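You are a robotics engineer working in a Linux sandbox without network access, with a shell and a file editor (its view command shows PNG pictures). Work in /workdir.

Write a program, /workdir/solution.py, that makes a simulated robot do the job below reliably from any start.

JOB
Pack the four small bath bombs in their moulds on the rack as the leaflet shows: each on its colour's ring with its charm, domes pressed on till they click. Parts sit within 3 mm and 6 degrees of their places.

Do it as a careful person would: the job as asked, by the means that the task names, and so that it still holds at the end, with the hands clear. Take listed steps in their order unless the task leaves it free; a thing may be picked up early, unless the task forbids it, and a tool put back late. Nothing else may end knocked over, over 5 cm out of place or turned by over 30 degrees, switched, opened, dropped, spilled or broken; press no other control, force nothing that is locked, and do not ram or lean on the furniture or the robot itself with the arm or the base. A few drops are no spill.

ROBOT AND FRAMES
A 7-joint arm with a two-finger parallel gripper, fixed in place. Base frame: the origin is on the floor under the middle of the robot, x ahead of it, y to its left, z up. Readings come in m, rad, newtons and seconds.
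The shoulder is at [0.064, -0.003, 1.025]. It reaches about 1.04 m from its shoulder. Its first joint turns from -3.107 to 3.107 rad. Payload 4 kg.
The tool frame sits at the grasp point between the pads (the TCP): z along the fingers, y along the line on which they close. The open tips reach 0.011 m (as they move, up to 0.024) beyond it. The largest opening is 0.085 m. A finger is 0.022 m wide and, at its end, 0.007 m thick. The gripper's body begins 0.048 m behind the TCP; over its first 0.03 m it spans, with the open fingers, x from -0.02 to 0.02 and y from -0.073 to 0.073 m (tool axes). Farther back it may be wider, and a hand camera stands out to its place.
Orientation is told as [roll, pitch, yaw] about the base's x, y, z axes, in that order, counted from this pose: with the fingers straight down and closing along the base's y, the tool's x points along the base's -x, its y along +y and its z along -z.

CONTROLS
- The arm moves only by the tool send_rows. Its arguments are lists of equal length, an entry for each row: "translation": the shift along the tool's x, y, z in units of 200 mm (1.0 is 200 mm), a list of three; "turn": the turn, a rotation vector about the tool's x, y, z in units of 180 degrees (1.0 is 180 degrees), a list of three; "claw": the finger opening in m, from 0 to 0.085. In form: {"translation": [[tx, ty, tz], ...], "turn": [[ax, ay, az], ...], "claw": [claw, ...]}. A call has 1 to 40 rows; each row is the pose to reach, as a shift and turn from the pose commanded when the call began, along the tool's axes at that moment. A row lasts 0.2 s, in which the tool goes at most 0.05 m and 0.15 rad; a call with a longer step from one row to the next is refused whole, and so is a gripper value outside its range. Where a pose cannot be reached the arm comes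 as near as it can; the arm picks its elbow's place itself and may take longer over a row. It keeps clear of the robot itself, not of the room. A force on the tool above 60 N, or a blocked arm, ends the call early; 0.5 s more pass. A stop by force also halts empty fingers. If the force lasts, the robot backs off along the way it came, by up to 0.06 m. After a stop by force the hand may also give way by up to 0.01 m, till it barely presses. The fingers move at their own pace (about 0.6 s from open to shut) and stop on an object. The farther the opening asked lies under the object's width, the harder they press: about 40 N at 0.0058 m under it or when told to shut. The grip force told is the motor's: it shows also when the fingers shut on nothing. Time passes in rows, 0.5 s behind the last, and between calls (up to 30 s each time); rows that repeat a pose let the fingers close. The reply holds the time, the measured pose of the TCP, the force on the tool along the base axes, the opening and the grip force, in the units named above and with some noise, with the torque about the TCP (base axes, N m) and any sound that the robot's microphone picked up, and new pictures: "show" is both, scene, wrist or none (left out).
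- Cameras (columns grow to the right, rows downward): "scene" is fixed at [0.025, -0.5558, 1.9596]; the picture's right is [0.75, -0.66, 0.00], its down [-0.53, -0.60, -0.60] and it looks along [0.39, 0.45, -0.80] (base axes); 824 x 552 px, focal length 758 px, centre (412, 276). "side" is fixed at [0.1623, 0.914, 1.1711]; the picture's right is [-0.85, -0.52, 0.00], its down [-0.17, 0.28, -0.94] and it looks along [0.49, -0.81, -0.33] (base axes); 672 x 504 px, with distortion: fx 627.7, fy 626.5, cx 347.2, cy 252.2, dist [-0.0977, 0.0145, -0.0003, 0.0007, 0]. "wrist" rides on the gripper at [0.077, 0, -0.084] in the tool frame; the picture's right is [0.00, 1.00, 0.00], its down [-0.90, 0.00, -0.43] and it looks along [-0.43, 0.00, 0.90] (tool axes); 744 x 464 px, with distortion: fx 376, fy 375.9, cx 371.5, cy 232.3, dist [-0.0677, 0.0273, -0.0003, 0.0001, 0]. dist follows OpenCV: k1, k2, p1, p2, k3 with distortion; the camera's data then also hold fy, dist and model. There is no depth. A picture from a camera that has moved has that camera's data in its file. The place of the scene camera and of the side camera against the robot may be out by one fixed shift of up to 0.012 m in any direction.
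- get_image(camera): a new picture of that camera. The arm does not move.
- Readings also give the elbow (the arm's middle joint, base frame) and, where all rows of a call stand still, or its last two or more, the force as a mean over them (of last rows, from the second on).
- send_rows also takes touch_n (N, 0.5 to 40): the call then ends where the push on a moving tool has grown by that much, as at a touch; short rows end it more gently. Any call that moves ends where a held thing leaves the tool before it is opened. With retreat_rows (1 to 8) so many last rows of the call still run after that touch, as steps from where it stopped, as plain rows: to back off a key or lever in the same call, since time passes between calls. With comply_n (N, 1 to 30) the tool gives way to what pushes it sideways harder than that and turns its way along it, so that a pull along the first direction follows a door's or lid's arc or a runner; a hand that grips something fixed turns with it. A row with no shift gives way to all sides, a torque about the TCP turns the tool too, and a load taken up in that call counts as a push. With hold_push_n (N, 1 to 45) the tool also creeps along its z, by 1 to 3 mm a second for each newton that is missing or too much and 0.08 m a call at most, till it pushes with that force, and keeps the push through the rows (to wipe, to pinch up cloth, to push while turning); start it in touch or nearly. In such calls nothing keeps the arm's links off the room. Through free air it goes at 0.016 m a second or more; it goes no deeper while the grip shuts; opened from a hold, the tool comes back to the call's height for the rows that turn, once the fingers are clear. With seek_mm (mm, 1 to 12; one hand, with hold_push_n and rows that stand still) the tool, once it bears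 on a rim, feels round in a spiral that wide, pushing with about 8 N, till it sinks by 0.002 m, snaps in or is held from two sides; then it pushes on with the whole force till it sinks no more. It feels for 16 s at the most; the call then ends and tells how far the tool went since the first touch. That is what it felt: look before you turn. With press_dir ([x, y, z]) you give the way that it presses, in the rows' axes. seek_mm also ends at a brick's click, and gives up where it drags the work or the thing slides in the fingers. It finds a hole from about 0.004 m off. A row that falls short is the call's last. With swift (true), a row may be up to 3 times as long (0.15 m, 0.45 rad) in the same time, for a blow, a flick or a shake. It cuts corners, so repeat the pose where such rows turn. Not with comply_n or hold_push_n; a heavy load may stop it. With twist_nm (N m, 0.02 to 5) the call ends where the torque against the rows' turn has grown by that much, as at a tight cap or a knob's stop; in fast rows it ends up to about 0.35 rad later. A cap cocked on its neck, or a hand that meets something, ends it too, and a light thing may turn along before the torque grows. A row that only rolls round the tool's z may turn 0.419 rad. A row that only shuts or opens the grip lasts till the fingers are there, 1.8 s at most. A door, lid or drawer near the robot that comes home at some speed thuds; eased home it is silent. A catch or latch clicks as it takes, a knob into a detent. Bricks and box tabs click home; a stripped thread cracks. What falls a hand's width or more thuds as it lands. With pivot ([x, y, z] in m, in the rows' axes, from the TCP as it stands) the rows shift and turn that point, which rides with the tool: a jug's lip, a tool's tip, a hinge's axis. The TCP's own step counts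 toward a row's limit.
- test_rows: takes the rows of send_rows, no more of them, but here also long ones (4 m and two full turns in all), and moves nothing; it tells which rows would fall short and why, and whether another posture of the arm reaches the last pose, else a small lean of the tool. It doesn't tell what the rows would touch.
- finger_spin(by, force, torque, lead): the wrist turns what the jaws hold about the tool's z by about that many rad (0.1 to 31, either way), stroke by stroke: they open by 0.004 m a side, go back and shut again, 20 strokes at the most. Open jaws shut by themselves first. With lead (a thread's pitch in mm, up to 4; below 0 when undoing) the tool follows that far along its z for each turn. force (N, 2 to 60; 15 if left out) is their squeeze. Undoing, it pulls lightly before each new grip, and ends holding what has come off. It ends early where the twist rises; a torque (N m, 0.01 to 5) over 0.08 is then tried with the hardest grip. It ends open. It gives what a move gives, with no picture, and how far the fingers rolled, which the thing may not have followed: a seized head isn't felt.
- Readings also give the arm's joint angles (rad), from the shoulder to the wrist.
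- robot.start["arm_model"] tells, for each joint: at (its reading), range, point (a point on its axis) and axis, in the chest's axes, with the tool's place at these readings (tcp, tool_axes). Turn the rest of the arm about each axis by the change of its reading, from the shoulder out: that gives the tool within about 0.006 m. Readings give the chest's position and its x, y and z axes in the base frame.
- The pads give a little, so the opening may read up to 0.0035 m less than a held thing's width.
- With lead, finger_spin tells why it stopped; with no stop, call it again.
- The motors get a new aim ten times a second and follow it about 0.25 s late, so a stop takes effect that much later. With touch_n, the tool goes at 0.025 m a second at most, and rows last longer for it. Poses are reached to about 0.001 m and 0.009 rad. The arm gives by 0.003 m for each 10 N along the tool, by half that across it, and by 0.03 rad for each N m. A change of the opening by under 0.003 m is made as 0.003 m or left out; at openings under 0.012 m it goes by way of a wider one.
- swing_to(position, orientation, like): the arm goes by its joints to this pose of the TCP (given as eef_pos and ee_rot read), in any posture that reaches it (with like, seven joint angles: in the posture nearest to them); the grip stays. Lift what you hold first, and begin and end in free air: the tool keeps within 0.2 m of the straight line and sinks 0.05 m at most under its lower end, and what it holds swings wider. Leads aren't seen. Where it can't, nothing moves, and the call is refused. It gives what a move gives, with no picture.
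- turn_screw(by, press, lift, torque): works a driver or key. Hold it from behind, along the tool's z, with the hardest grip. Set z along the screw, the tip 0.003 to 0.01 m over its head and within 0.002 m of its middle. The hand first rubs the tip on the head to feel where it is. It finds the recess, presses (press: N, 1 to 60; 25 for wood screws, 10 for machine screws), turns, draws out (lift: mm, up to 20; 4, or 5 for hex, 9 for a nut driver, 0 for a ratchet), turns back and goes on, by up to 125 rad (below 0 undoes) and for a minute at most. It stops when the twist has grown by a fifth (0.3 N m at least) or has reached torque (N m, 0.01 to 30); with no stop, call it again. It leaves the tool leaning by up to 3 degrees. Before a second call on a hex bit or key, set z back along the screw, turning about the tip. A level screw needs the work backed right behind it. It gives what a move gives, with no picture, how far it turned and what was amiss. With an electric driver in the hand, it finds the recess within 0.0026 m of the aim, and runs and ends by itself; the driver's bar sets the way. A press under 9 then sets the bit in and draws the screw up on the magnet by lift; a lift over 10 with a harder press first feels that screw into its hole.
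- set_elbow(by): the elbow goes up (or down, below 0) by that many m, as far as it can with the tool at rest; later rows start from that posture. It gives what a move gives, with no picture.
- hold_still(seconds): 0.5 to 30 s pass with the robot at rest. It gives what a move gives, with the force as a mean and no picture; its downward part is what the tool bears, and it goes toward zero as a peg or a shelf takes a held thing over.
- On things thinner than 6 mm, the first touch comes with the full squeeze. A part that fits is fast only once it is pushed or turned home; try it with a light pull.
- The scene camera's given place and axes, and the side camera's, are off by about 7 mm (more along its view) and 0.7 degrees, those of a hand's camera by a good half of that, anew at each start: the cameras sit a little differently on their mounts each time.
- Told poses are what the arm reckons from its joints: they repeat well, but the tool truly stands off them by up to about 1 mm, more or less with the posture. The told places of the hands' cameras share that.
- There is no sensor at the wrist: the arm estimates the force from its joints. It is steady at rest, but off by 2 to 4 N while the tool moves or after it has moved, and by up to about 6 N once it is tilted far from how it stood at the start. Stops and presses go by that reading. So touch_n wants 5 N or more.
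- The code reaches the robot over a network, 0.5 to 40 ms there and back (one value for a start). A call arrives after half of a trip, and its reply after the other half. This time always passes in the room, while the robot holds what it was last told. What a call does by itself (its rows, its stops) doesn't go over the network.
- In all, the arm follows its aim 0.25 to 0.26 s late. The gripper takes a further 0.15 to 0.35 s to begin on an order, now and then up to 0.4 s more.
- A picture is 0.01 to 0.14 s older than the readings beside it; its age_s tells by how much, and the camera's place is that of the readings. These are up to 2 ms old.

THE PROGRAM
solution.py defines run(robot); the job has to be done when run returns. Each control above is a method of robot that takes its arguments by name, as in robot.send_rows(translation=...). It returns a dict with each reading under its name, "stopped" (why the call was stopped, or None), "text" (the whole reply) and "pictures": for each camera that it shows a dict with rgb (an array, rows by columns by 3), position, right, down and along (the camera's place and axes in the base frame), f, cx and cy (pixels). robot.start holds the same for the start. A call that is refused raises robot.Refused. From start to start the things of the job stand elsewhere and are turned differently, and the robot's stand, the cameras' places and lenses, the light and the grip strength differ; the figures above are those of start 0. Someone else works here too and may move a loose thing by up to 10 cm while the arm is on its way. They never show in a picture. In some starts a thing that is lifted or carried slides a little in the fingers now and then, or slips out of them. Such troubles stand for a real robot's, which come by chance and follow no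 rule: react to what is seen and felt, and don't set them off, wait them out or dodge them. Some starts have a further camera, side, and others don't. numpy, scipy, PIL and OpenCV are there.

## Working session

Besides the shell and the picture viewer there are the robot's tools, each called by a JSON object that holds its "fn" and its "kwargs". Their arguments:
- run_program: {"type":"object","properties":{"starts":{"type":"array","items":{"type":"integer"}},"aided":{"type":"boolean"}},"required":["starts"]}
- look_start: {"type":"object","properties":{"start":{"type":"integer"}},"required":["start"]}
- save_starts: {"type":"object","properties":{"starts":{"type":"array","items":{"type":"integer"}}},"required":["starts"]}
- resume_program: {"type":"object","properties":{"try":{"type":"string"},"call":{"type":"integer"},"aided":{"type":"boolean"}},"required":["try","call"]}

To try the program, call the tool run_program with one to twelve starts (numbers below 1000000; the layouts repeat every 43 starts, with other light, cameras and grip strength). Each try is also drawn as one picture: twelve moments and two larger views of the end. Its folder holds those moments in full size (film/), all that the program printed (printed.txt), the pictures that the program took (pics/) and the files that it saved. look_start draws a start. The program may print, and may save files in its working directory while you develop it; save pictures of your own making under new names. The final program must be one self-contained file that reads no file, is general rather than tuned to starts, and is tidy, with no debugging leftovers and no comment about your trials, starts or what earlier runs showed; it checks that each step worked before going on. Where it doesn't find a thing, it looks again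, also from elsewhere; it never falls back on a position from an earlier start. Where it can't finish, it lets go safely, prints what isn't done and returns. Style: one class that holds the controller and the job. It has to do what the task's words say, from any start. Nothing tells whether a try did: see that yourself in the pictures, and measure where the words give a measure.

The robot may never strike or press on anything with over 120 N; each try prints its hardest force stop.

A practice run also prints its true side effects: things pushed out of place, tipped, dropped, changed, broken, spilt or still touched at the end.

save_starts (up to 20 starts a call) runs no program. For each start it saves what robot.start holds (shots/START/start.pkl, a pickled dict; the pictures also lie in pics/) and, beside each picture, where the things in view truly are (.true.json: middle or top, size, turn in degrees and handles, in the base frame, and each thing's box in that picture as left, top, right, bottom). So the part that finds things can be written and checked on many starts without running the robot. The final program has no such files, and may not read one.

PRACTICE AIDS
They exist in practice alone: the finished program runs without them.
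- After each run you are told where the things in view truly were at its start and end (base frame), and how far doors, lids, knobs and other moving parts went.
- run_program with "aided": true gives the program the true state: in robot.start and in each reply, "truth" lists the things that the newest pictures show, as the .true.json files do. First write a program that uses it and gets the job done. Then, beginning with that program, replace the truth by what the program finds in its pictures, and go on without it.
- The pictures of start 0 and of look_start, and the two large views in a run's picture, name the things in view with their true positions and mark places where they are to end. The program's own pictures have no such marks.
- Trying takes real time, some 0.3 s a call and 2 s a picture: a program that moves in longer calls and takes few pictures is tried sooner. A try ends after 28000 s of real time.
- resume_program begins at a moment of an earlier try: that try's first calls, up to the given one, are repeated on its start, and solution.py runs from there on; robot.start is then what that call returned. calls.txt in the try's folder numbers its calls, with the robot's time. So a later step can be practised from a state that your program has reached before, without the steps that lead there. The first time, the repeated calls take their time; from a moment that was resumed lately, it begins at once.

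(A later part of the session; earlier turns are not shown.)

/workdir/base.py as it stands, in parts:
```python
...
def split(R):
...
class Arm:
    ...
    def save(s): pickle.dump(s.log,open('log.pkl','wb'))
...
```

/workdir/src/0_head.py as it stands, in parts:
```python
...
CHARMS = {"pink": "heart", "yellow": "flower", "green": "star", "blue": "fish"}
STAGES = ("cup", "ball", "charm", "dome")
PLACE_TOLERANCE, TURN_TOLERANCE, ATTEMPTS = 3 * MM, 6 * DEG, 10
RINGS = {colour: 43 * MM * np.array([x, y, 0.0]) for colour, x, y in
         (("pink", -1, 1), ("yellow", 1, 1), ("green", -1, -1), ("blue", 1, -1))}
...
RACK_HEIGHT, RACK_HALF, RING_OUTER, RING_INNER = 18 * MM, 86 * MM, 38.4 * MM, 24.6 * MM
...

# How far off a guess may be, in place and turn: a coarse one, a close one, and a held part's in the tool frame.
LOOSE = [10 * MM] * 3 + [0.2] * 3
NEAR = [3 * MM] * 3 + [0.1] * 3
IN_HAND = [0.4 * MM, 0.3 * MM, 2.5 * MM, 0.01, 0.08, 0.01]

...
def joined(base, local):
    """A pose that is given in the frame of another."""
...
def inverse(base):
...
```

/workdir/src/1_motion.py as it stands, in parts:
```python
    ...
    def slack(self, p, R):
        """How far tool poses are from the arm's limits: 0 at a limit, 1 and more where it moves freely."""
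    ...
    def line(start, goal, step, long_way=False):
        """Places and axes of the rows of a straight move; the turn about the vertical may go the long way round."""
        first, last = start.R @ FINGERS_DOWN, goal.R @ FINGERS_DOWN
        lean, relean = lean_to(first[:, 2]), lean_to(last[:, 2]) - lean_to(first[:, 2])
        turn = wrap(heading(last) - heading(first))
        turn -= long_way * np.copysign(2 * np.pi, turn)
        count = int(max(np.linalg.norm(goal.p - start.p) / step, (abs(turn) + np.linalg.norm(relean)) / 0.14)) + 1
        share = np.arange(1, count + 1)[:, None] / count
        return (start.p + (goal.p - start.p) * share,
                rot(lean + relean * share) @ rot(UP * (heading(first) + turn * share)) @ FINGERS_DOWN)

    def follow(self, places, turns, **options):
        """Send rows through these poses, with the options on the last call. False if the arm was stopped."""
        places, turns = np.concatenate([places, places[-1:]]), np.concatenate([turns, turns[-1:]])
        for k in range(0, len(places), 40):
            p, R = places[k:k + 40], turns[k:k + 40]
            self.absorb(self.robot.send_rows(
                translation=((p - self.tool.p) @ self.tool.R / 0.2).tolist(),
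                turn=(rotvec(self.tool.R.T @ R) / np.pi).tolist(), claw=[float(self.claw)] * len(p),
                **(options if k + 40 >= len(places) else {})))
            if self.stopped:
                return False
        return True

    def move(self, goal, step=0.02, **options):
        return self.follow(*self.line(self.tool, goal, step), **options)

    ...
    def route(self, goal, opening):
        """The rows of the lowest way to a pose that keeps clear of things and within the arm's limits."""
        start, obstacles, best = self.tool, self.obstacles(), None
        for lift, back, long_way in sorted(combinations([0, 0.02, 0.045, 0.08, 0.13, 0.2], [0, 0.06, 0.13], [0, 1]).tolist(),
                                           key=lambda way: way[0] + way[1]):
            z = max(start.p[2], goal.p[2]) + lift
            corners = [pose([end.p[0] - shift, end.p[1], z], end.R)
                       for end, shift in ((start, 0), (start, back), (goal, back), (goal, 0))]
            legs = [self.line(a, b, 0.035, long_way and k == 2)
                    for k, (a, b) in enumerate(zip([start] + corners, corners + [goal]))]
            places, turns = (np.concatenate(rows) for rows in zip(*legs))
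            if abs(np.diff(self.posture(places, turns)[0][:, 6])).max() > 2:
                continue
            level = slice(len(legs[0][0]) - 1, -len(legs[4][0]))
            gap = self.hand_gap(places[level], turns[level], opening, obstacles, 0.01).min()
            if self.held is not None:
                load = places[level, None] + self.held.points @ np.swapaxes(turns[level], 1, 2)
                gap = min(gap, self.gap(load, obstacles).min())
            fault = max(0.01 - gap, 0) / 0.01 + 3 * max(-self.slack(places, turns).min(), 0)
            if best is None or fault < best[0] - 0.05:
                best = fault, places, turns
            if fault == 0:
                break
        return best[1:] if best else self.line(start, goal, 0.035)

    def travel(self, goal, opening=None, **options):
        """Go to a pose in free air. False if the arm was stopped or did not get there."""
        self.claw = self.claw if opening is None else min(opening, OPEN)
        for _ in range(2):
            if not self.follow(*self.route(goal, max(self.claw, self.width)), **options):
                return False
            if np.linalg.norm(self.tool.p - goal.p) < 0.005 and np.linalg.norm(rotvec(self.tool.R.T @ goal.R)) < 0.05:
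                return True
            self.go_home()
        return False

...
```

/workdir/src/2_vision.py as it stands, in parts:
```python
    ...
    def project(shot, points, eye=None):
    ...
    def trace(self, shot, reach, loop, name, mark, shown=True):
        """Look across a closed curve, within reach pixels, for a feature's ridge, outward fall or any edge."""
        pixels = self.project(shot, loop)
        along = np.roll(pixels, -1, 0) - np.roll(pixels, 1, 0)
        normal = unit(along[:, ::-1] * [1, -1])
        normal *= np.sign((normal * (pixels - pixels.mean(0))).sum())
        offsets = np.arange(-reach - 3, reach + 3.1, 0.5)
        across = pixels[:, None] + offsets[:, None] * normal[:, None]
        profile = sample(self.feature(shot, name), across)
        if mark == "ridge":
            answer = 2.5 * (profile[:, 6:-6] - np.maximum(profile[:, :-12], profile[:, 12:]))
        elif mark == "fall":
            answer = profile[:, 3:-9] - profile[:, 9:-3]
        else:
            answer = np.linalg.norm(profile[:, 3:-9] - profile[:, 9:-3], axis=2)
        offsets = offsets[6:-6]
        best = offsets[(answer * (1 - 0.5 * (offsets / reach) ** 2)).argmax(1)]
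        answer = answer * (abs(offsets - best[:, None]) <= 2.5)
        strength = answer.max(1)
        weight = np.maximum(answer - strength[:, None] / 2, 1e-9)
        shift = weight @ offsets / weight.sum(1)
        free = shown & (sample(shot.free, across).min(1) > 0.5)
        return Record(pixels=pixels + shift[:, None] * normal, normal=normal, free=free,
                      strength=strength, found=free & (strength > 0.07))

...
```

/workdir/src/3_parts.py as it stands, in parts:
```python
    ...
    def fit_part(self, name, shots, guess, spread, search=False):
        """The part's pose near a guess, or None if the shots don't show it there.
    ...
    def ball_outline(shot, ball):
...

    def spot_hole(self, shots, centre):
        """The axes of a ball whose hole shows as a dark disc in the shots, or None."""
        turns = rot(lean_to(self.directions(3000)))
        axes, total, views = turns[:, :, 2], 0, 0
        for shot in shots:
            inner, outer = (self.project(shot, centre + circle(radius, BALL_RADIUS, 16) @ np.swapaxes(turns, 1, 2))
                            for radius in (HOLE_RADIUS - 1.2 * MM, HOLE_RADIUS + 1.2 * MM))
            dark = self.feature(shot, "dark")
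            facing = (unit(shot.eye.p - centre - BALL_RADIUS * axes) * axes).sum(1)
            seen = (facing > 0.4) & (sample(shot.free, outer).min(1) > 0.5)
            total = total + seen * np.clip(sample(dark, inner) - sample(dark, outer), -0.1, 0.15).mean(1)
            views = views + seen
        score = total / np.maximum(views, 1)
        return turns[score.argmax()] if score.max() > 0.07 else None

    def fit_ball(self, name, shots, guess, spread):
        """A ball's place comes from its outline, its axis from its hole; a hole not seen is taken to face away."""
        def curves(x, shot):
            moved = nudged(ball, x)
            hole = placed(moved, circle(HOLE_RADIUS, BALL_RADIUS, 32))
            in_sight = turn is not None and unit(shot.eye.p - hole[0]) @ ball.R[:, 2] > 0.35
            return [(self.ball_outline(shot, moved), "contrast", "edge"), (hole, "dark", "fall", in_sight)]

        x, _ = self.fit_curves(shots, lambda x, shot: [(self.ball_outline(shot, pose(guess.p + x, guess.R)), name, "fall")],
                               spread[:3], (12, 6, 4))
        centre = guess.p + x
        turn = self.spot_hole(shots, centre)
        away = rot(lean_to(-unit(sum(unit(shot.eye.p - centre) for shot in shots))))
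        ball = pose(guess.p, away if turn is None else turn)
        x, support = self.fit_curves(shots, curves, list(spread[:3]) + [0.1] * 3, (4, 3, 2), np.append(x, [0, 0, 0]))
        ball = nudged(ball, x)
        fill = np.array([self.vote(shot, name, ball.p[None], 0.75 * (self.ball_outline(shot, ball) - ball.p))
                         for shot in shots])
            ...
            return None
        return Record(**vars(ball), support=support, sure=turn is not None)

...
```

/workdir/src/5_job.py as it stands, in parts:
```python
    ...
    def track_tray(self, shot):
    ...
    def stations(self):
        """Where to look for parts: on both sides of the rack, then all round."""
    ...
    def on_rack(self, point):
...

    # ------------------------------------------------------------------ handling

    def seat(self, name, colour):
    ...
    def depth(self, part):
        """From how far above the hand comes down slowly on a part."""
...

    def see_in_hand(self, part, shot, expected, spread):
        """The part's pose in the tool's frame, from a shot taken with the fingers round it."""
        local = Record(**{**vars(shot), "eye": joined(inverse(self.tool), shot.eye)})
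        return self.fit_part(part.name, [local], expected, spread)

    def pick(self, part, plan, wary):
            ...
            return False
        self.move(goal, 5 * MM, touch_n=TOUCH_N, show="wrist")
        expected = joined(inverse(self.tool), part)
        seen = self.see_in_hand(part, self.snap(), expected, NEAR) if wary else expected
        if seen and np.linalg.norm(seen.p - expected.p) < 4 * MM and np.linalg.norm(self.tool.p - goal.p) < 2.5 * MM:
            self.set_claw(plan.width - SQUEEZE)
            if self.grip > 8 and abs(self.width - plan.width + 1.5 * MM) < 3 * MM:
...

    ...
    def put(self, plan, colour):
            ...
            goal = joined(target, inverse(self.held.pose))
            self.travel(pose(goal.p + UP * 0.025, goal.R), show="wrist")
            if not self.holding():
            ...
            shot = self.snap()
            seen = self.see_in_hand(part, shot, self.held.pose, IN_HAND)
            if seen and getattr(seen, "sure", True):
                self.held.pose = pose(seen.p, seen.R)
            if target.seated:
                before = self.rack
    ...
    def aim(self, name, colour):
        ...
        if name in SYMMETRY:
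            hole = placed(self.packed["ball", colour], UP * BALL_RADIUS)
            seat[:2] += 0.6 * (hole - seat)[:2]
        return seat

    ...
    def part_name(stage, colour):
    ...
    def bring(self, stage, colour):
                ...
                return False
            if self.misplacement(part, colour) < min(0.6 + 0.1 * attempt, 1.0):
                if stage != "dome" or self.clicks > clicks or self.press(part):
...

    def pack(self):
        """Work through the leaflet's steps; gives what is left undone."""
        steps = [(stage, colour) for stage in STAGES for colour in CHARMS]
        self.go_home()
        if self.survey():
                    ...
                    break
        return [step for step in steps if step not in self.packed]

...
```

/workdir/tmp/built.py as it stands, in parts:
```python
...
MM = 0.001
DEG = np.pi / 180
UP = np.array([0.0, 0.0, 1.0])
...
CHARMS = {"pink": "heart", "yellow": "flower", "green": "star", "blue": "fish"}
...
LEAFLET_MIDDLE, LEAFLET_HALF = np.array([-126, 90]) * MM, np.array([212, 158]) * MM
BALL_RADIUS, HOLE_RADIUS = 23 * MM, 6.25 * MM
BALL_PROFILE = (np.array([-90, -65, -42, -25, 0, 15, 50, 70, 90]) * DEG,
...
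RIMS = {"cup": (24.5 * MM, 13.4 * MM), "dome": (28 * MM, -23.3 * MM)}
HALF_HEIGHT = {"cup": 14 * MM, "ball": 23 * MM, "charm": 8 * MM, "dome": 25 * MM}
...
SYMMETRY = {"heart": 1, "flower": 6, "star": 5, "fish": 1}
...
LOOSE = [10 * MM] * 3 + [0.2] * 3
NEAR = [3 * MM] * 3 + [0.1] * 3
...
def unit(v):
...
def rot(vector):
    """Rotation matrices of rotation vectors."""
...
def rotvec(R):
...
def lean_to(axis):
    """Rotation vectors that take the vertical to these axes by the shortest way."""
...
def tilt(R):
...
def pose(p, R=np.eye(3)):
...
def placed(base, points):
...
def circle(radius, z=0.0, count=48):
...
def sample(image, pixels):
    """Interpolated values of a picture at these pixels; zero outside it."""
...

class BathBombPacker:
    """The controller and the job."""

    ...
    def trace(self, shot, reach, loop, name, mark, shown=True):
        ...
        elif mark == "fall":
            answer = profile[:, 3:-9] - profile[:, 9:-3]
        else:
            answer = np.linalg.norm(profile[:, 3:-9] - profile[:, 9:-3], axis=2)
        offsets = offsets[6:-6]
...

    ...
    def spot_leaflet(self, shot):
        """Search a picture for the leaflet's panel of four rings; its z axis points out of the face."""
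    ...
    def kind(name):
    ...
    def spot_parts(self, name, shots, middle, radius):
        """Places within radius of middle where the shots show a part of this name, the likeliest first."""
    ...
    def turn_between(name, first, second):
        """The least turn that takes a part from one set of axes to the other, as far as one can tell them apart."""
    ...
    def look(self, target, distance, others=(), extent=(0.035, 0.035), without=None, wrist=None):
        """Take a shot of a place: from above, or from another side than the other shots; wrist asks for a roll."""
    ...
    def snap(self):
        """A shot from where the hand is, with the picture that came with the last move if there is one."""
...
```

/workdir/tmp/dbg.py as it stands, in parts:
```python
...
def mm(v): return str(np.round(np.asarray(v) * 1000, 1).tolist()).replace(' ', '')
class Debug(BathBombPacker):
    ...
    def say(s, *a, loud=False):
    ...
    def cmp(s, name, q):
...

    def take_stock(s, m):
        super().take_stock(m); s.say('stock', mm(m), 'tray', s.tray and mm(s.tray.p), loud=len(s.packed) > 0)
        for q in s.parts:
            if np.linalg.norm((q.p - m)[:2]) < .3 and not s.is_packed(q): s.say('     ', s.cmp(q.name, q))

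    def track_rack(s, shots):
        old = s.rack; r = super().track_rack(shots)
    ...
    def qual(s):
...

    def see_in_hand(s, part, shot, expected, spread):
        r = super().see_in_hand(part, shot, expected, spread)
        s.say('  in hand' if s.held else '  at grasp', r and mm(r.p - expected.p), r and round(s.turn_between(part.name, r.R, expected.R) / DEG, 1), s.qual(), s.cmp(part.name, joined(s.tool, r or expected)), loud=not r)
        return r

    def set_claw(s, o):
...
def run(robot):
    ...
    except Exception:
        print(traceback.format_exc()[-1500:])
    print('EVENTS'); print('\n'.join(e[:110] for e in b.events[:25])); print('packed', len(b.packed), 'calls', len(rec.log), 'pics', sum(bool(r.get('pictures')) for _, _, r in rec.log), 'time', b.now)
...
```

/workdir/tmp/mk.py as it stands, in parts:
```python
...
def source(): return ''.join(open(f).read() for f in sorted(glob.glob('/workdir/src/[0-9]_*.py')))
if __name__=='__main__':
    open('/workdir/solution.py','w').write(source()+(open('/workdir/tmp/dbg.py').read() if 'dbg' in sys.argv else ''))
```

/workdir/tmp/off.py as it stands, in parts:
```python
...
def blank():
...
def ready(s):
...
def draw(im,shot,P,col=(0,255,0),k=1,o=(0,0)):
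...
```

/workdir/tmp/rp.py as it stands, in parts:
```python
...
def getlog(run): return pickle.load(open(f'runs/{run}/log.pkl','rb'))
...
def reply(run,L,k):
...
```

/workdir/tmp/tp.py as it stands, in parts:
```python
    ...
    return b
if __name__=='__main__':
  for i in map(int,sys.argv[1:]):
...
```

View /workdir/tmp/a.png

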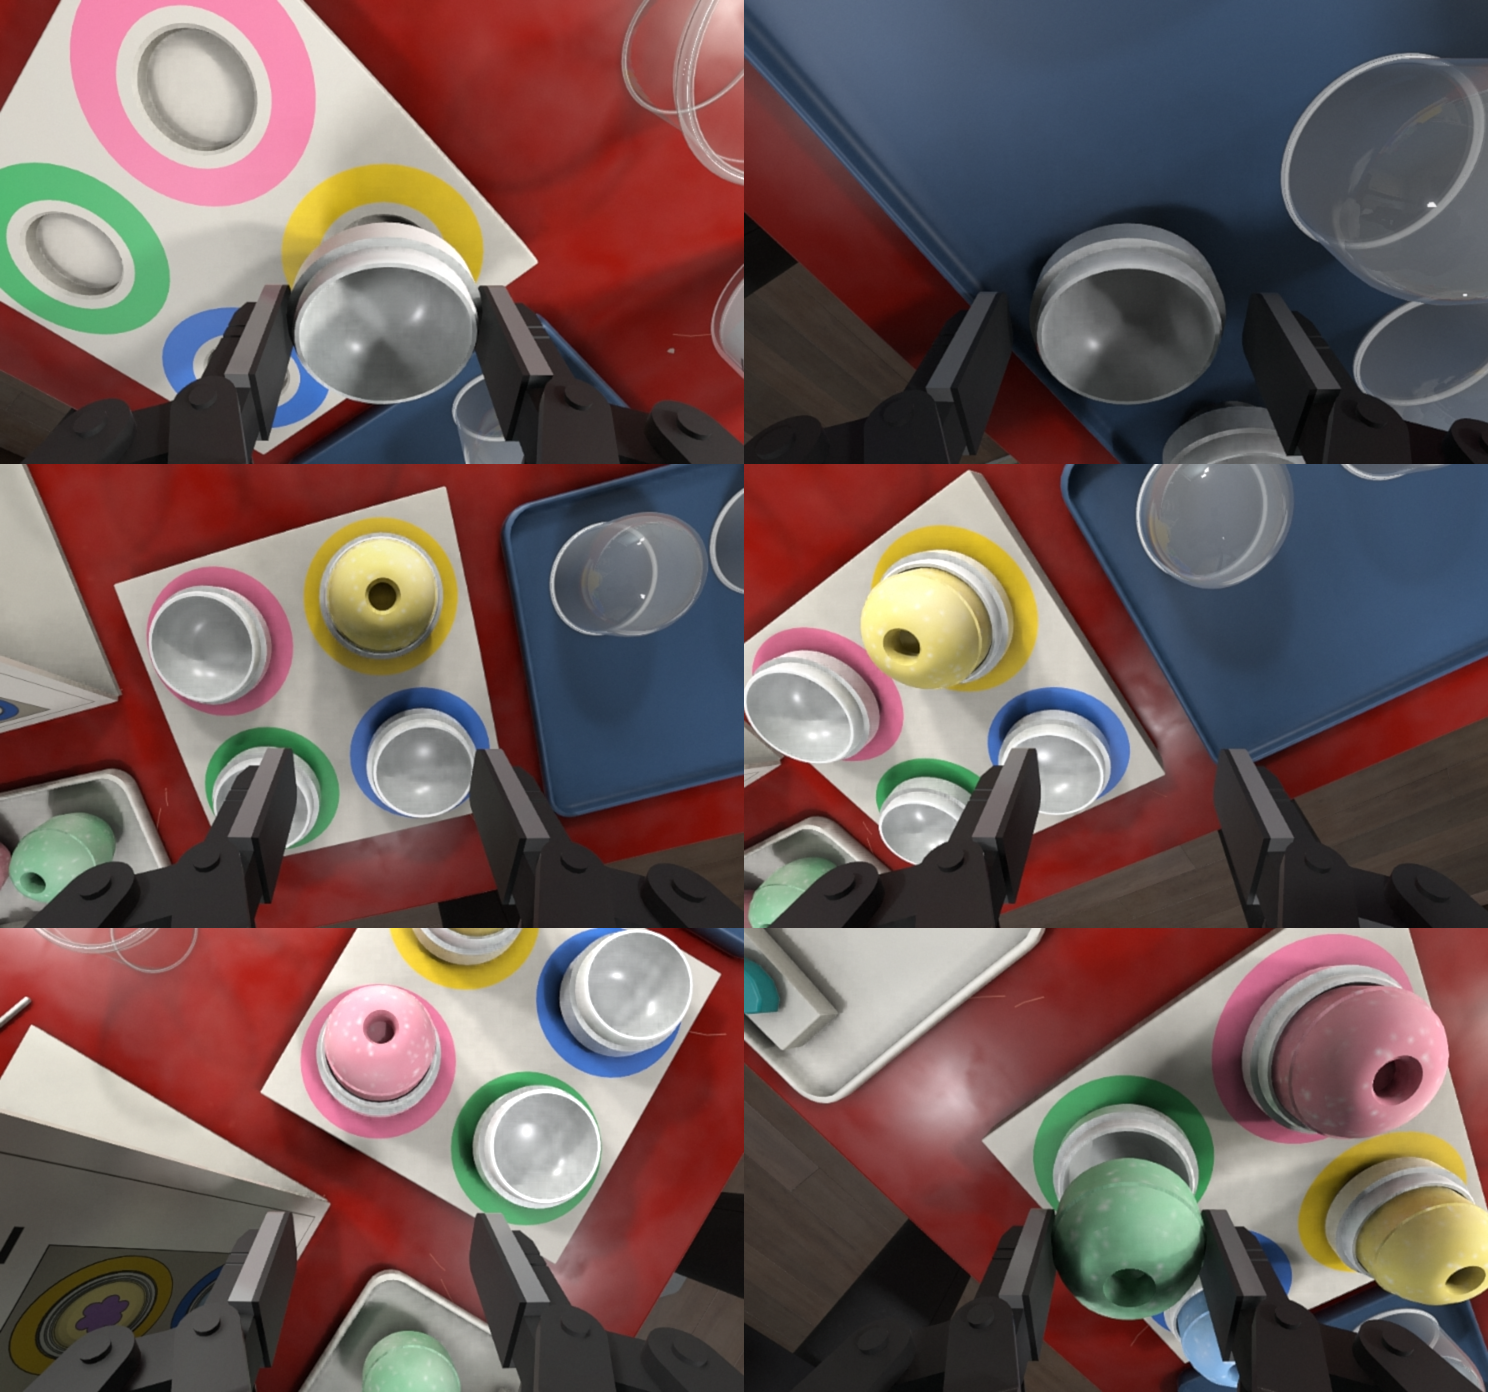

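```bash
cd /workdir; python - <<'E'
def sub(p,*pairs):
    s=open(p).read()
    for a,b in zip(pairs[::2],pairs[1::2]):
        assert s.count(a)==1,(p,a,s.count(a)); s=s.replace(a,b)
    open(p,'w').write(s)
open('tmp/ed.py','w').write('''def sub(p,*pairs):
    s=open(p).read()
    for a,b in zip(pairs[::2],pairs[1::2]):
        assert s.count(a)==1,(p,a,s.count(a)); s=s.replace(a,b)
    open(p,'w').write(s)
''')
sub('src/2_vision.py','''        normal *= np.sign((normal * (pixels - pixels.mean(0))).sum())
''','''        zoom = max(0.17 / np.linalg.norm(loop[0] - shot.eye.p), 1.0)
        normal *= zoom * np.sign((normal * (pixels - pixels.mean(0))).sum())
''','normal=normal, free=free,','normal=normal / zoom ** 2, free=free,')
sub('src/3_parts.py','''    def spot_hole(self, shots, centre):
        """The axes of a ball whose hole shows as a dark disc in the shots, or None."""''','''    def spot_hole(self, shots, centre):
        """The direction of a ball's hole, which shows as a dark disc in the shots, or None."""''',
'return turns[score.argmax()] if score.max() > 0.07 else None','return axes[score.argmax()] if score.max() > 0.07 else None',
'''            in_sight = turn is not None and unit(shot.eye.p - hole[0]) @ ball.R[:, 2] > 0.35
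            return [(self.ball_outline(shot, moved), "contrast", "edge"), (hole, "dark", "fall", in_sight)]
''','''            in_sight = axis is not None and unit(shot.eye.p - hole[0]) @ ball.R[:, 2] > 0.35
            outline = self.ball_outline(shot, moved)
            return [(outline, "contrast", "edge", outline[:, 2] > floor), (hole, "dark", "fall", in_sight)]
''','''        turn = self.spot_hole(shots, centre)
        away = rot(lean_to(-unit(sum(unit(shot.eye.p - centre) for shot in shots))))
        ball = pose(guess.p, away if turn is None else turn)
''','''        floor = centre[2] - 2 * MM if self.on_rack(centre) else -1.0
        axis = self.spot_hole(shots, centre)
        away = -unit(sum(unit(shot.eye.p - centre) for shot in shots))
        ball = pose(guess.p, guess.R @ rot(lean_to((away if axis is None else axis) @ guess.R)))
''','sure=turn is not None','sure=axis is not None')
sub('src/1_motion.py','''            p, R = places[k:k + 40], turns[k:k + 40]
''','''            p, R = places[k:k + 40], turns[k:k + 40]
            if k and not self.is_at(pose(places[k - 1], turns[k - 1])):
                break
''','''    def move(self, goal''','''    def is_at(self, goal):
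        return np.linalg.norm(self.tool.p - goal.p) < 5 * MM and np.linalg.norm(rotvec(self.tool.R.T @ goal.R)) < 0.04

    def move(self, goal''','''            if np.linalg.norm(self.tool.p - goal.p) < 0.005 and np.linalg.norm(rotvec(self.tool.R.T @ goal.R)) < 0.05:
''','''            if self.is_at(goal):
''','''            z = max(start.p[2], goal.p[2]) + lift
            corners = [pose([end.p[0] - shift, end.p[1], z], end.R)
''','''            z = min(start.p[2], goal.p[2]) + lift
            corners = [pose([end.p[0] - shift, end.p[1], max(end.p[2], z)], end.R)
''','[0, 0.02, 0.045, 0.08, 0.13, 0.2]','[0, 0.02, 0.045, 0.08, 0.12, 0.18, 0.26]','3 * max(-self.slack(places, turns).min(), 0)','3 * max(0.35 - self.slack(places, turns).min(), 0)',
'''            if fault == 0:''','''            if fault < 0.05:''','(abs(turn) + np.linalg.norm(relean)) / 0.14)','(abs(turn) + np.linalg.norm(relean)) / 0.135)')
sub('src/5_job.py','self.travel(pose(goal.p + UP * 0.025, goal.R), show="wrist")','self.travel(pose(goal.p + UP * self.depth(part), goal.R), show="wrist")')
E
cat > tmp/t11.py <<'E'
from tmp.rp import *
def at(run,k):
    "packer calibrated as in the run"
    import re
    t=open(f'runs/{run}/printed.txt').read(); m=re.search(r'rack (\[[^\]]*\]) (\S+) table \S+ mount (\[[^\]]*\]) white \[([^\]]*)\]',t)
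    b=blank(); b.parts=[]; b.held=None; b.packed={}; b.rack=pose(np.array(eval(m[1]))/1e3,rot(UP*float(m[2])*DEG)); b.table=b.rack.p[2]-.018; b.mount=np.array(eval(m[3]))/1e3; b.white=np.array(m[4].split(),float)
    L=getlog(run); return b,[dev(b,reply(run,L,i)) for i in k]
if __name__=='__main__':
  for c,k in (('yellow',(78,79)),('pink',(90,91)),('blue',(102,103))):
    b,S=at('013_start3',k); seat=b.seat('ball',c); f=b.fit_part(c+' ball',S,seat,NEAR); print(c,(f.p-seat.p)*1e3,lean_to(f.R[:,2])/DEG,f.support)
    ims=[]
    for s in S:
        im=cv2.resize(s.raw,None,fx=5,fy=5,interpolation=cv2.INTER_CUBIC); o=(-.4,-.4)
        draw(im,s,b.ball_outline(s,f),(255,0,0),5,o); draw(im,s,placed(f,circle(HOLE_RADIUS,BALL_RADIUS)),(0,0,255),5,o)
        u,v=(b.project(s,f.p)*5).astype(int); ims.append(np.pad(im,((400,400),(400,400),(0,0)))[v+50:v+750,u+50:u+750])
    if c!='blue': R=globals().get('R',[])+[np.hstack(ims)]
  Image.fromarray(np.vstack(R)).save('tmp/a.png')
  for k in (22,35,49,61,20,33,47,59):
    b,(s,)=at('013_start3',[k]); t=min([t for t in s.truth if 'cup' in t['name']],key=lambda t:np.linalg.norm(t['centre']-b.tool.p))
    g=pose(np.add(t['centre'],[0,.0014,0])); f=b.fit_part('cup',[s],g,NEAR); print(k,f and ((f.p-g.p).round(4)*1e3,round(tilt(f.R)/DEG,1),f.support))
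E
python -m tmp.t11
```

```text
yellow [-0.0774363  -0.40508404 -0.23649499] [ 1.04077987  2.45813769 -0.        ] 0.7972027972027972
pink [ 0.11021009 -0.66100073 -0.06219484] [ 1.16195487  2.10389156 -0.        ] 0.8333333333333334
blue [ 0.33606694  0.33715047 -0.06210424] [-0.20897326  1.26554905  0.        ] 0.7887323943661971
22 (array([ 0.4, -0.7, -1.2]), np.float64(5.1), np.float64(0.7454545454545455))
35 (array([-0.2,  0.3, -0.3]), np.float64(2.3), np.float64(0.6181818181818182))
49 (array([ 0.9,  0.1, -0.2]), np.float64(3.3), np.float64(0.9423076923076923))
61 (array([-0.6, -0.2, -0.2]), np.float64(1.9), np.float64(0.7692307692307693))
20 (array([ 0.2,  0.7, -0.9]), np.float64(0.8), np.float64(1.0))
33 (array([-0. , -1.9, -2.3]), np.float64(3.4), np.float64(0.7083333333333334))
47 (array([ 0.1,  0.4, -0.8]), np.float64(0.8), np.float64(0.9722222222222222))
59 (array([ 0. , -2.5, -2.3]), np.float64(3.0), np.float64(0.8472222222222222))
```

View /workdir/tmp/a.png

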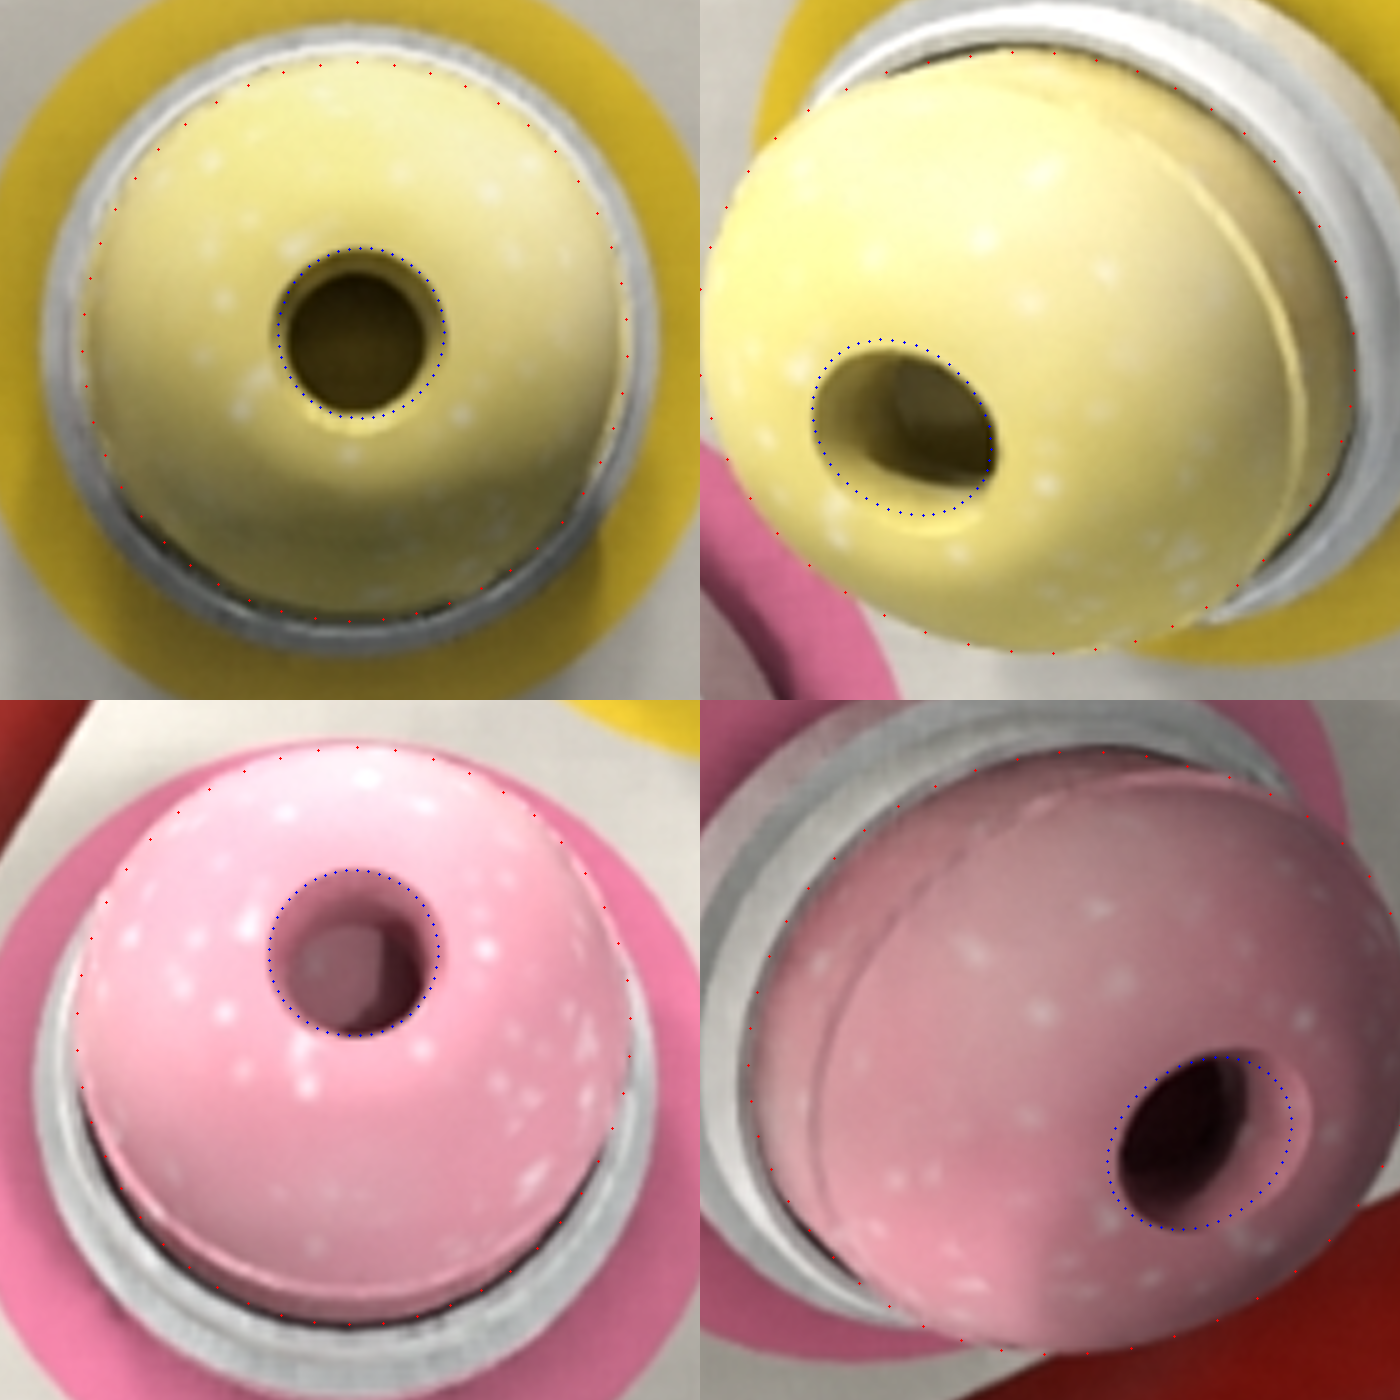

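```bash
cd /workdir; cat > tmp/t12.py <<'E'
from tmp.t11 import *
import tmp.built as B
cases=[]
for c,k in (('yellow',(78,79)),('pink',(90,91)),('blue',(102,103)),('yellow',(68,69)),('pink',(80,81)),('blue',(92,93)),('green',(104,105))):
    b,S=at('013_start3',k); t=[t for t in S[0].truth if c in t['name'] and 'small' in t['name']][0]; cases.append((b,S,c,pose(t['centre'])))
for s in ST:
    b,S=ready(s); b.parts=[]
    for t in S[11].truth:
        if 'small' in t['name']:
            W=[x for x in S[11:] if np.linalg.norm(x.eye.p-t['centre'])<.23 and sample(x.free,b.project(x,np.add(t['centre'],circle(.03)))).min()>.5]
            if len(W)>=2: cases.append((b,W[:2],t['name'].split()[1],pose(t['centre'])))
print(len(cases))
def score():
    e=[]
    for b,S,c,g in cases:
        f=b.fit_part(c+' ball',S,g,NEAR); e.append(tilt(f.R)/DEG if f else 99)
    e=np.array(e); return f'{e[:7].round(1)} rms {np.sqrt((e.clip(0,8)**2).mean()):.2f} top {np.sort(e)[-3:].round(1)}'
src=source()
for clip in (9,.3,.2,.12):
  for r in (6.25,6.6):
    s=src.replace('answer = profile[:, 3:-9] - profile[:, 9:-3]\n',f'answer = profile[:, 3:-9] - profile[:, 9:-3]\n            if name=="dark": answer={clip}*np.tanh(answer/{clip})\n').replace('6.25 * MM',f'{r} * MM')
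    ns={}; exec(s,ns)
    for b,*_ in cases: b.__class__=ns['BathBombPacker']
    print(clip,r,score())
E
python -m tmp.t12
```

```text
37
9 6.25 [2.6 2.4 1.3 0.9 1.4 0.4 0.3] rms 1.23 top [2.4 2.6 3. ]
9 6.6 [3.4 2.9 1.  0.7 1.3 0.3 0.4] rms 1.08 top [2.6 2.9 3.4]
0.3 6.25 [2.9 2.3 1.4 0.8 1.4 0.4 0.2] rms 1.26 top [2.3 2.9 3.2]
0.3 6.6 [3.5 2.8 1.1 0.7 1.5 0.3 0.3] rms 1.12 top [2.7 2.8 3.5]
0.2 6.25 [3.1 2.4 1.5 0.8 1.2 0.4 0.1] rms 1.31 top [2.4 3.1 3.2]
0.2 6.6 [3.6 2.8 1.2 0.8 1.6 0.3 0.2] rms 1.17 top [2.8 2.8 3.6]
0.12 6.25 [3.5 2.7 1.9 0.7 1.2 0.3 0.2] rms 1.46 top [2.7 3.2 3.5]
0.12 6.6 [3.8 2.8 1.6 0.9 1.9 0.4 0.2] rms 1.31 top [2.8 2.8 3.8]
```

```bash
cd /workdir; cat > tmp/t13.py <<'E'
from tmp.t11 import *
def go(b,S,mid,tag):
    o=tag+' '
    for name in ['cup','dome']+[c+' ball' for c in CHARMS]+list(SYMMETRY):
        for p in b.spot_parts(name,S,mid,.25):
            f=b.fit_part(name,S,pose(p),LOOSE,True)
            if f:
                T=[t for s in S for t in s.truth if all(w in t['name'].split() for w in name.split()) and np.linalg.norm(t['centre']-f.p)<.008]
                if name in RIMS and (T or abs(f.p[2]-b.table-HALF_HEIGHT[name]-.0025)>.0075): continue
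                o+=f"{name}{'' if T else '!'+str((f.p*1e3).round().astype(int))}:{f.support:.2f}"+(f'/{f.misfit:.1f}' if name in SYMMETRY else '')+' '
    print(o)
b,S=at('013_start3',(13,14,15,16))
go(b,S[:2],np.array([.56,-.187,.74]),'3'); go(b,S[2:],np.array([.53,.373,.74]),'3')
for s in ST:
    b,S=ready(s); b.parts=[]
    go(b,S[5:7],b.rack.p+[-.03,-.29,-.018],str(s)); b.leaflet=b.spot_leaflet(S[0]); go(b,S[9:11],b.rack.p+[-.06,.27,-.018],str(s)+' '+str(bool(b.leaflet)))
E
time python -m tmp.t13
```

```text
3 dome![ 617 -319  769]:0.97 blue ball![ 502 -273  765]:0.46 
3 pink ball:0.88 yellow ball:0.94 green ball:0.87 blue ball:0.97 heart:0.71/1.0 heart![834 524 688]:0.67/7.8 heart![492 410 774]:0.90/0.7 flower:0.91/0.5 flower![806 453 687]:0.52/9.7 flower![668 272 731]:0.61/9.1 star:0.83/0.7 star![795 564 675]:0.65/9.3 star![773 550 699]:0.53/6.8 star![487 479 766]:0.89/0.7 fish![475 286 767]:0.98/0.6 fish![726 479 726]:0.67/5.2 fish![659 456 796]:0.64/1.3 fish![626 268 700]:0.51/7.2 
5 dome![ 605 -370  769]:1.00 yellow ball![ 738 -369  819]:0.68 blue ball![ 494 -242  751]:0.48 star![ 622 -455  823]:0.59/1.5 
5 True pink ball:0.92 yellow ball:0.92 green ball:0.89 blue ball:0.93 heart:0.81/1.0 flower:0.90/0.6 star:0.89/0.6 star![638 272 775]:0.82/0.9 fish:0.91/0.5 fish![646 223 768]:0.58/1.7 fish![713 426 735]:0.58/2.6 
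13 dome![ 615 -528  770]:0.98 dome![ 523 -250  775]:0.82 blue ball![ 631 -294  756]:0.50 blue ball![ 642 -402  735]:0.47 star![ 426 -223  764]:0.54/1.6 
13 True pink ball:0.96 yellow ball:0.97 green ball:0.89 blue ball:0.96 heart:0.79/0.8 flower:0.97/0.4 star:0.93/0.6 fish![493  58 766]:0.98/0.4 fish![653  71 749]:0.58/2.4 fish![659 251 800]:0.54/1.9 
18 dome![ 657 -471  768]:1.00 dome![ 566 -208  771]:0.82 blue ball![ 681 -254  737]:0.47 
18 True pink ball:0.96 yellow ball:0.92 green ball:0.91 blue ball:0.97 heart:0.71/1.2 flower:0.97/0.5 star:0.94/0.6 fish:0.98/0.4 fish![706 117 735]:0.51/2.2 
41 dome![ 687 -421  770]:0.99 star![ 513 -160  828]:0.52/2.3 star![ 785 -626  743]:0.55/1.5 
41 True pink ball:0.95 yellow ball:0.93 green ball:0.90 blue ball:0.98 heart:0.95/0.5 flower:0.92/0.6 star:0.96/0.4 star![750 228 775]:0.58/1.7 fish:0.99/0.4 fish![751 173 754]:0.65/2.3 fish![798 369 749]:0.58/2.6 fish![567 153 777]:0.94/0.4 
42 dome![ 604 -470  768]:0.99 dome![ 525 -495  762]:0.86 yellow ball![ 761 -482  808]:0.48 blue ball![ 506 -246  749]:0.49 blue ball![ 721 -509  828]:0.67 blue ball![ 511 -179  768]:0.50 
42 True pink ball:0.97 yellow ball:0.95 green ball:0.92 blue ball:0.97 heart:0.97/0.3 flower:0.91/0.6 star:0.97/0.5 star![369 205 764]:0.63/1.3 star![635 174 784]:0.60/1.5 fish:0.99/0.4 fish![660 120 745]:0.56/3.3 fish![658 301 799]:0.54/1.8 
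17 dome![ 622 -414  768]:0.95 yellow ball![ 747 -419  814]:0.65 blue ball![ 510 -389  746]:0.47 star![ 754 -727  685]:0.66/7.4 
17 True pink ball:0.95 yellow ball:0.93 green ball:0.92 blue ball:0.98 heart![474 409 770]:0.80/0.9 flower:0.96/0.6 star![477 227 766]:0.82/0.7 star![643 222 770]:0.53/1.8 fish![493 158 764]:0.92/0.4 fish![651 173 755]:0.52/3.1 fish![647 348 809]:0.52/1.8 
29 dome![ 542 -515  769]:0.99 dome![ 455 -251  773]:0.82 blue ball![ 574 -300  754]:0.50 star![ 711 -821  691]:0.66/7.0 star![ 367 -211  673]:0.60/10.7 
29 True pink ball:0.96 yellow ball:0.98 green ball:0.89 blue ball:0.97 heart![429  66 752]:0.58/1.8 flower:0.91/0.5 star![426 262 769]:0.85/0.7 star![341 172 755]:0.51/2.0 fish![446 291 761]:0.78/0.9 fish![608  68 738]:0.70/2.1 
39 dome![ 692 -529  769]:0.99 dome![ 624 -256  770]:0.70 yellow ball![ 844 -518  817]:0.68 blue ball![ 734 -302  733]:0.56 blue ball![ 664 -374  764]:0.48 blue ball![ 595 -380  740]:0.49 
39 True pink ball:0.92 yellow ball:0.96 green ball:0.83 blue ball:0.99 heart:0.78/1.0 flower:0.92/0.7 star:0.79/0.9 fish:0.95/0.7 fish![758  69 741]:0.68/2.5 fish![569  67 772]:1.00/0.4 
14 dome![ 600 -485  771]:0.97 dome![ 513 -208  763]:0.87 yellow ball![ 770 -493  802]:0.45 blue ball![ 633 -255  734]:0.48 star![ 728 -715  726]:0.55/4.9 
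14 True pink ball:0.96 yellow ball:0.96 green ball:0.92 blue ball:0.99 heart:0.88/0.7 flower:0.98/0.3 star:0.99/0.4 star![600 179 804]:0.71/1.3 fish:0.99/0.4 fish![635 297 803]:0.56/1.8 fish![654 110 722]:0.69/3.8 
11 dome![ 554 -371  768]:1.00 dome![ 478 -402  760]:1.00 dome![ 476 -108  767]:0.76 yellow ball![ 708 -383  808]:0.50 blue ball![ 442 -153  751]:0.48 blue ball![ 587 -156  728]:0.49 blue ball![ 442 -342  738]:0.49 
11 True pink ball:0.95 yellow ball:0.95 green ball:0.93 blue ball:0.99 heart:0.72/0.9 flower:0.96/0.4 star:0.69/1.0 star![325 250 695]:0.53/8.0 fish:0.96/0.5 fish![611 404 795]:0.51/1.7 fish![611 220 758]:0.62/2.5 
real	1m15.990s
user	1m15.847s
sys	0m3.127s
```

```bash
cd /workdir; python - <<'E'
from tmp.ed import sub
s=open('src/5_job.py').read()
a=s.index('    def take_stock'); b=s.index('    # ------------------------------------------------------------------ handling')
s=s[:a]+'''    def take_stock(self, middle, wanted=None):
        """Look at a stretch of the table from two sides and note the loose parts; gives doubtful ones of the wanted name."""
        shots, doubtful = [], []
        for distance in (0.33, 0.3):
            shots.append(self.look(middle, distance, shots, (0.09, 0.18)))
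        if middle[1] > self.rack.p[1] + 0.1:
            self.track_tray(shots[0])
        for name in dict.fromkeys(self.part_name(*step) for step in STEPS if step not in self.packed):
            for place in self.spot_parts(name, shots, middle, 0.25):
                found = self.fit_part(name, shots, pose(place), LOOSE, search=True)
                if found and found.support > 0.7 and getattr(found, "misfit", 0) < 1.25 and self.is_plausible(name, found):
                    self.note(Record(name=name, p=found.p, R=found.R))
                    if name not in RIMS:
                        break
                elif name == wanted and self.is_plausible(name, pose(place)):
                    doubtful.append(Record(name=name, **vars(pose(place))))
        return doubtful[:3]

    def is_plausible(self, name, found):
        """Whether a loose part can lie there: at a likely height, and not where a cup or a packed part is."""
        height = found.p[2] - self.table - HALF_HEIGHT[self.kind(name)]
        highest = 66 * MM if self.on_rack(found.p) else 22 * MM if name in SYMMETRY else 12 * MM
        taken = [part for part in self.parts if self.is_packed(part) and part.name == name
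                 or name == "dome" and part.name == "cup" and not self.is_packed(part)]
        if name == "dome" and self.on_rack(found.p) and height < 28 * MM:
            taken += self.packed.values()
        return -6 * MM < height < highest and all(np.linalg.norm((part.p - found.p)[:2]) > 30 * MM for part in taken)

    def note(self, part):
        """Enter a part in the list, in place of what was known of it."""
        self.parts = [other for other in self.parts if other.name != part.name or self.is_packed(other)
                      or part.name in RIMS and np.linalg.norm(other.p - part.p) > 30 * MM] + [part]

    def is_packed(self, part):
        return any(part is other for other in self.packed.values())

    def on_rack(self, point):
        return (abs((point - self.rack.p) @ self.rack.R)[:2] < RACK_HALF + 10 * MM).all()

    def inspect(self, part, settled=False):
        """Measure a part from close by; a settled one is known to a few millimetres and degrees. False if it is not there."""
        shots, found = [], None
        while len(shots) < 4 and not self.is_certain(found, len(shots)):
            shots.append(self.look(part.p, 0.18, shots, without=part))
            if len(shots) == 1 and self.on_rack(part.p):
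                self.track_rack(shots)
            if len(shots) < 2 + (part.name in SYMMETRY and not settled):
                continue
            found = self.fit_part(part.name, shots, part, NEAR) if settled else None
            if not self.is_certain(found, len(shots)):
                places = self.spot_parts(part.name, shots, part.p, 0.03) + [part.p]
                found = self.fit_part(part.name, shots, pose(places[0]), LOOSE, search=True) or found
            if not (found and self.is_plausible(part.name, found)):
                return False
        part.p, part.R = found.p, found.R
        return True

    @staticmethod
    def is_certain(found, views):
        """Whether a fit leaves no doubt of the way a charm lies or of where a ball's hole is."""
        return (found is not None and getattr(found, "lead", 1) > 0.15 and getattr(found, "misfit", 0) < 0.9
                and (getattr(found, "sure", True) or views > 2))

    def find(self, name, near):
        """The loose part of this name that is nearest to a place, measured afresh; None if none is found anywhere."""
        near = near.copy()
        for station in [None, near] + self.stations():
            doubtful = [] if station is None else self.take_stock(np.append(station[:2], self.table), name)
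            known = [part for part in self.parts if part.name == name and not self.is_packed(part)]
            for part in sorted(known, key=lambda other: np.linalg.norm(other.p - near)) + doubtful:
                there = self.inspect(part)
                self.parts = [other for other in self.parts if other is not part]
                if there:
                    self.note(part)
                    return part
                if station is None:
                    near[:] = part.p
                    break
        return None

'''+s[b:]
open('src/5_job.py','w').write(s)
sub('src/0_head.py','''STAGES = ("cup", "ball", "charm", "dome")
''','''STAGES = ("cup", "ball", "charm", "dome")
STEPS = [(stage, colour) for stage in STAGES for colour in CHARMS]
''','''# How far off a guess may be, in place and turn: a coarse one, a close one, and a held part's in the tool frame.''',
'''# How far off a guess may be, in place and turn: coarse, close, shifted on its floor, slid in the hand (tool frame).''',
'''IN_HAND =''','''SHIFTED = [4 * MM, 4 * MM, 0.4 * MM, 0.02, 0.02, 0.1]
IN_HAND =''')
sub('src/5_job.py','''        steps = [(stage, colour) for stage in STAGES for colour in CHARMS]
''','','for step in steps if step not in self.packed]','for step in STEPS if step not in self.packed]',
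'''        expected = joined(inverse(self.tool), part)
        seen = self.see_in_hand(part, self.snap(), expected, NEAR) if wary else expected
        if seen and np.linalg.norm(seen.p - expected.p) < 4 * MM and np.linalg.norm(self.tool.p - goal.p) < 2.5 * MM:
''','''        expected = joined(inverse(self.tool), part)
        if np.linalg.norm(self.tool.p - goal.p) < 2.5 * MM and (not wary or self.is_still_there(part)):
''','''    def see_in_hand(self, part, shot, expected, spread):
        """The part's pose in the tool's frame, from a shot taken with the fingers round it."""
        local = Record(**{**vars(shot), "eye": joined(inverse(self.tool), shot.eye)})
        return self.fit_part(part.name, [local], expected, spread)
''','''    def is_still_there(self, part):
        seen = self.fit_part(part.name, [self.snap()], part, SHIFTED)
        return seen is not None and np.linalg.norm(seen.p - part.p) < 2.5 * MM

    def see_in_hand(self, shot):
        """Measure how the held part sits in the fingers now."""
        local = Record(**{**vars(shot), "eye": joined(inverse(self.tool), shot.eye)})
        seen = self.fit_part(self.held.part.name, [local], self.held.pose, IN_HAND)
        if seen and getattr(seen, "sure", True):
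            self.held.pose = pose(seen.p, seen.R)
''','''            seen = self.see_in_hand(part, shot, self.held.pose, IN_HAND)
            if seen and getattr(seen, "sure", True):
                self.held.pose = pose(seen.p, seen.R)
''','''            self.see_in_hand(shot)
''','''            hole = placed(self.packed["ball", colour], UP * BALL_RADIUS)
            seat[:2] += 0.6 * (hole - seat)[:2]
''','''            seat[:2] += 0.6 * (placed(self.packed["ball", colour], UP * BALL_RADIUS / 2) - seat)[:2]
''','min(0.6 + 0.1 * attempt, 1.0)','min(0.65 + 0.05 * attempt, 1.0)')
sub('tmp/dbg.py','''    def see_in_hand(s, part, shot, expected, spread):
        r = super().see_in_hand(part, shot, expected, spread)
        s.say('  in hand' if s.held else '  at grasp', r and mm(r.p - expected.p), r and round(s.turn_between(part.name, r.R, expected.R) / DEG, 1), s.qual(), s.cmp(part.name, joined(s.tool, r or expected)), loud=not r)
        return r
''','''    def see_in_hand(s, shot):
        e = s.held.pose; super().see_in_hand(shot); r = s.held.pose; n = s.held.part.name
        s.say('  in hand', mm(r.p - e.p), round(s.turn_between(n, r.R, e.R) / DEG, 1), s.qual(), s.cmp(n, joined(s.tool, r)), loud=not s.last)

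    def is_still_there(s, part):
        r = super().is_still_there(part); s.say('  at grasp', r, s.last and mm(s.last.p - part.p), s.qual(), s.cmp(part.name, part), loud=not r); return r
''','def take_stock(s, m):\n        super().take_stock(m);','def take_stock(s, m, *a):\n        r = super().take_stock(m, *a);',
"s.say('     ', s.cmp(q.name, q))\n","s.say('     ', s.cmp(q.name, q))\n        return r\n",'m > .6','m > .65','traceback.format_exc()[-1500:]','traceback.format_exc()[-600:]')
E
python -m tmp.mk dbg; python -c "import solution"
```

```text
(no output)
```

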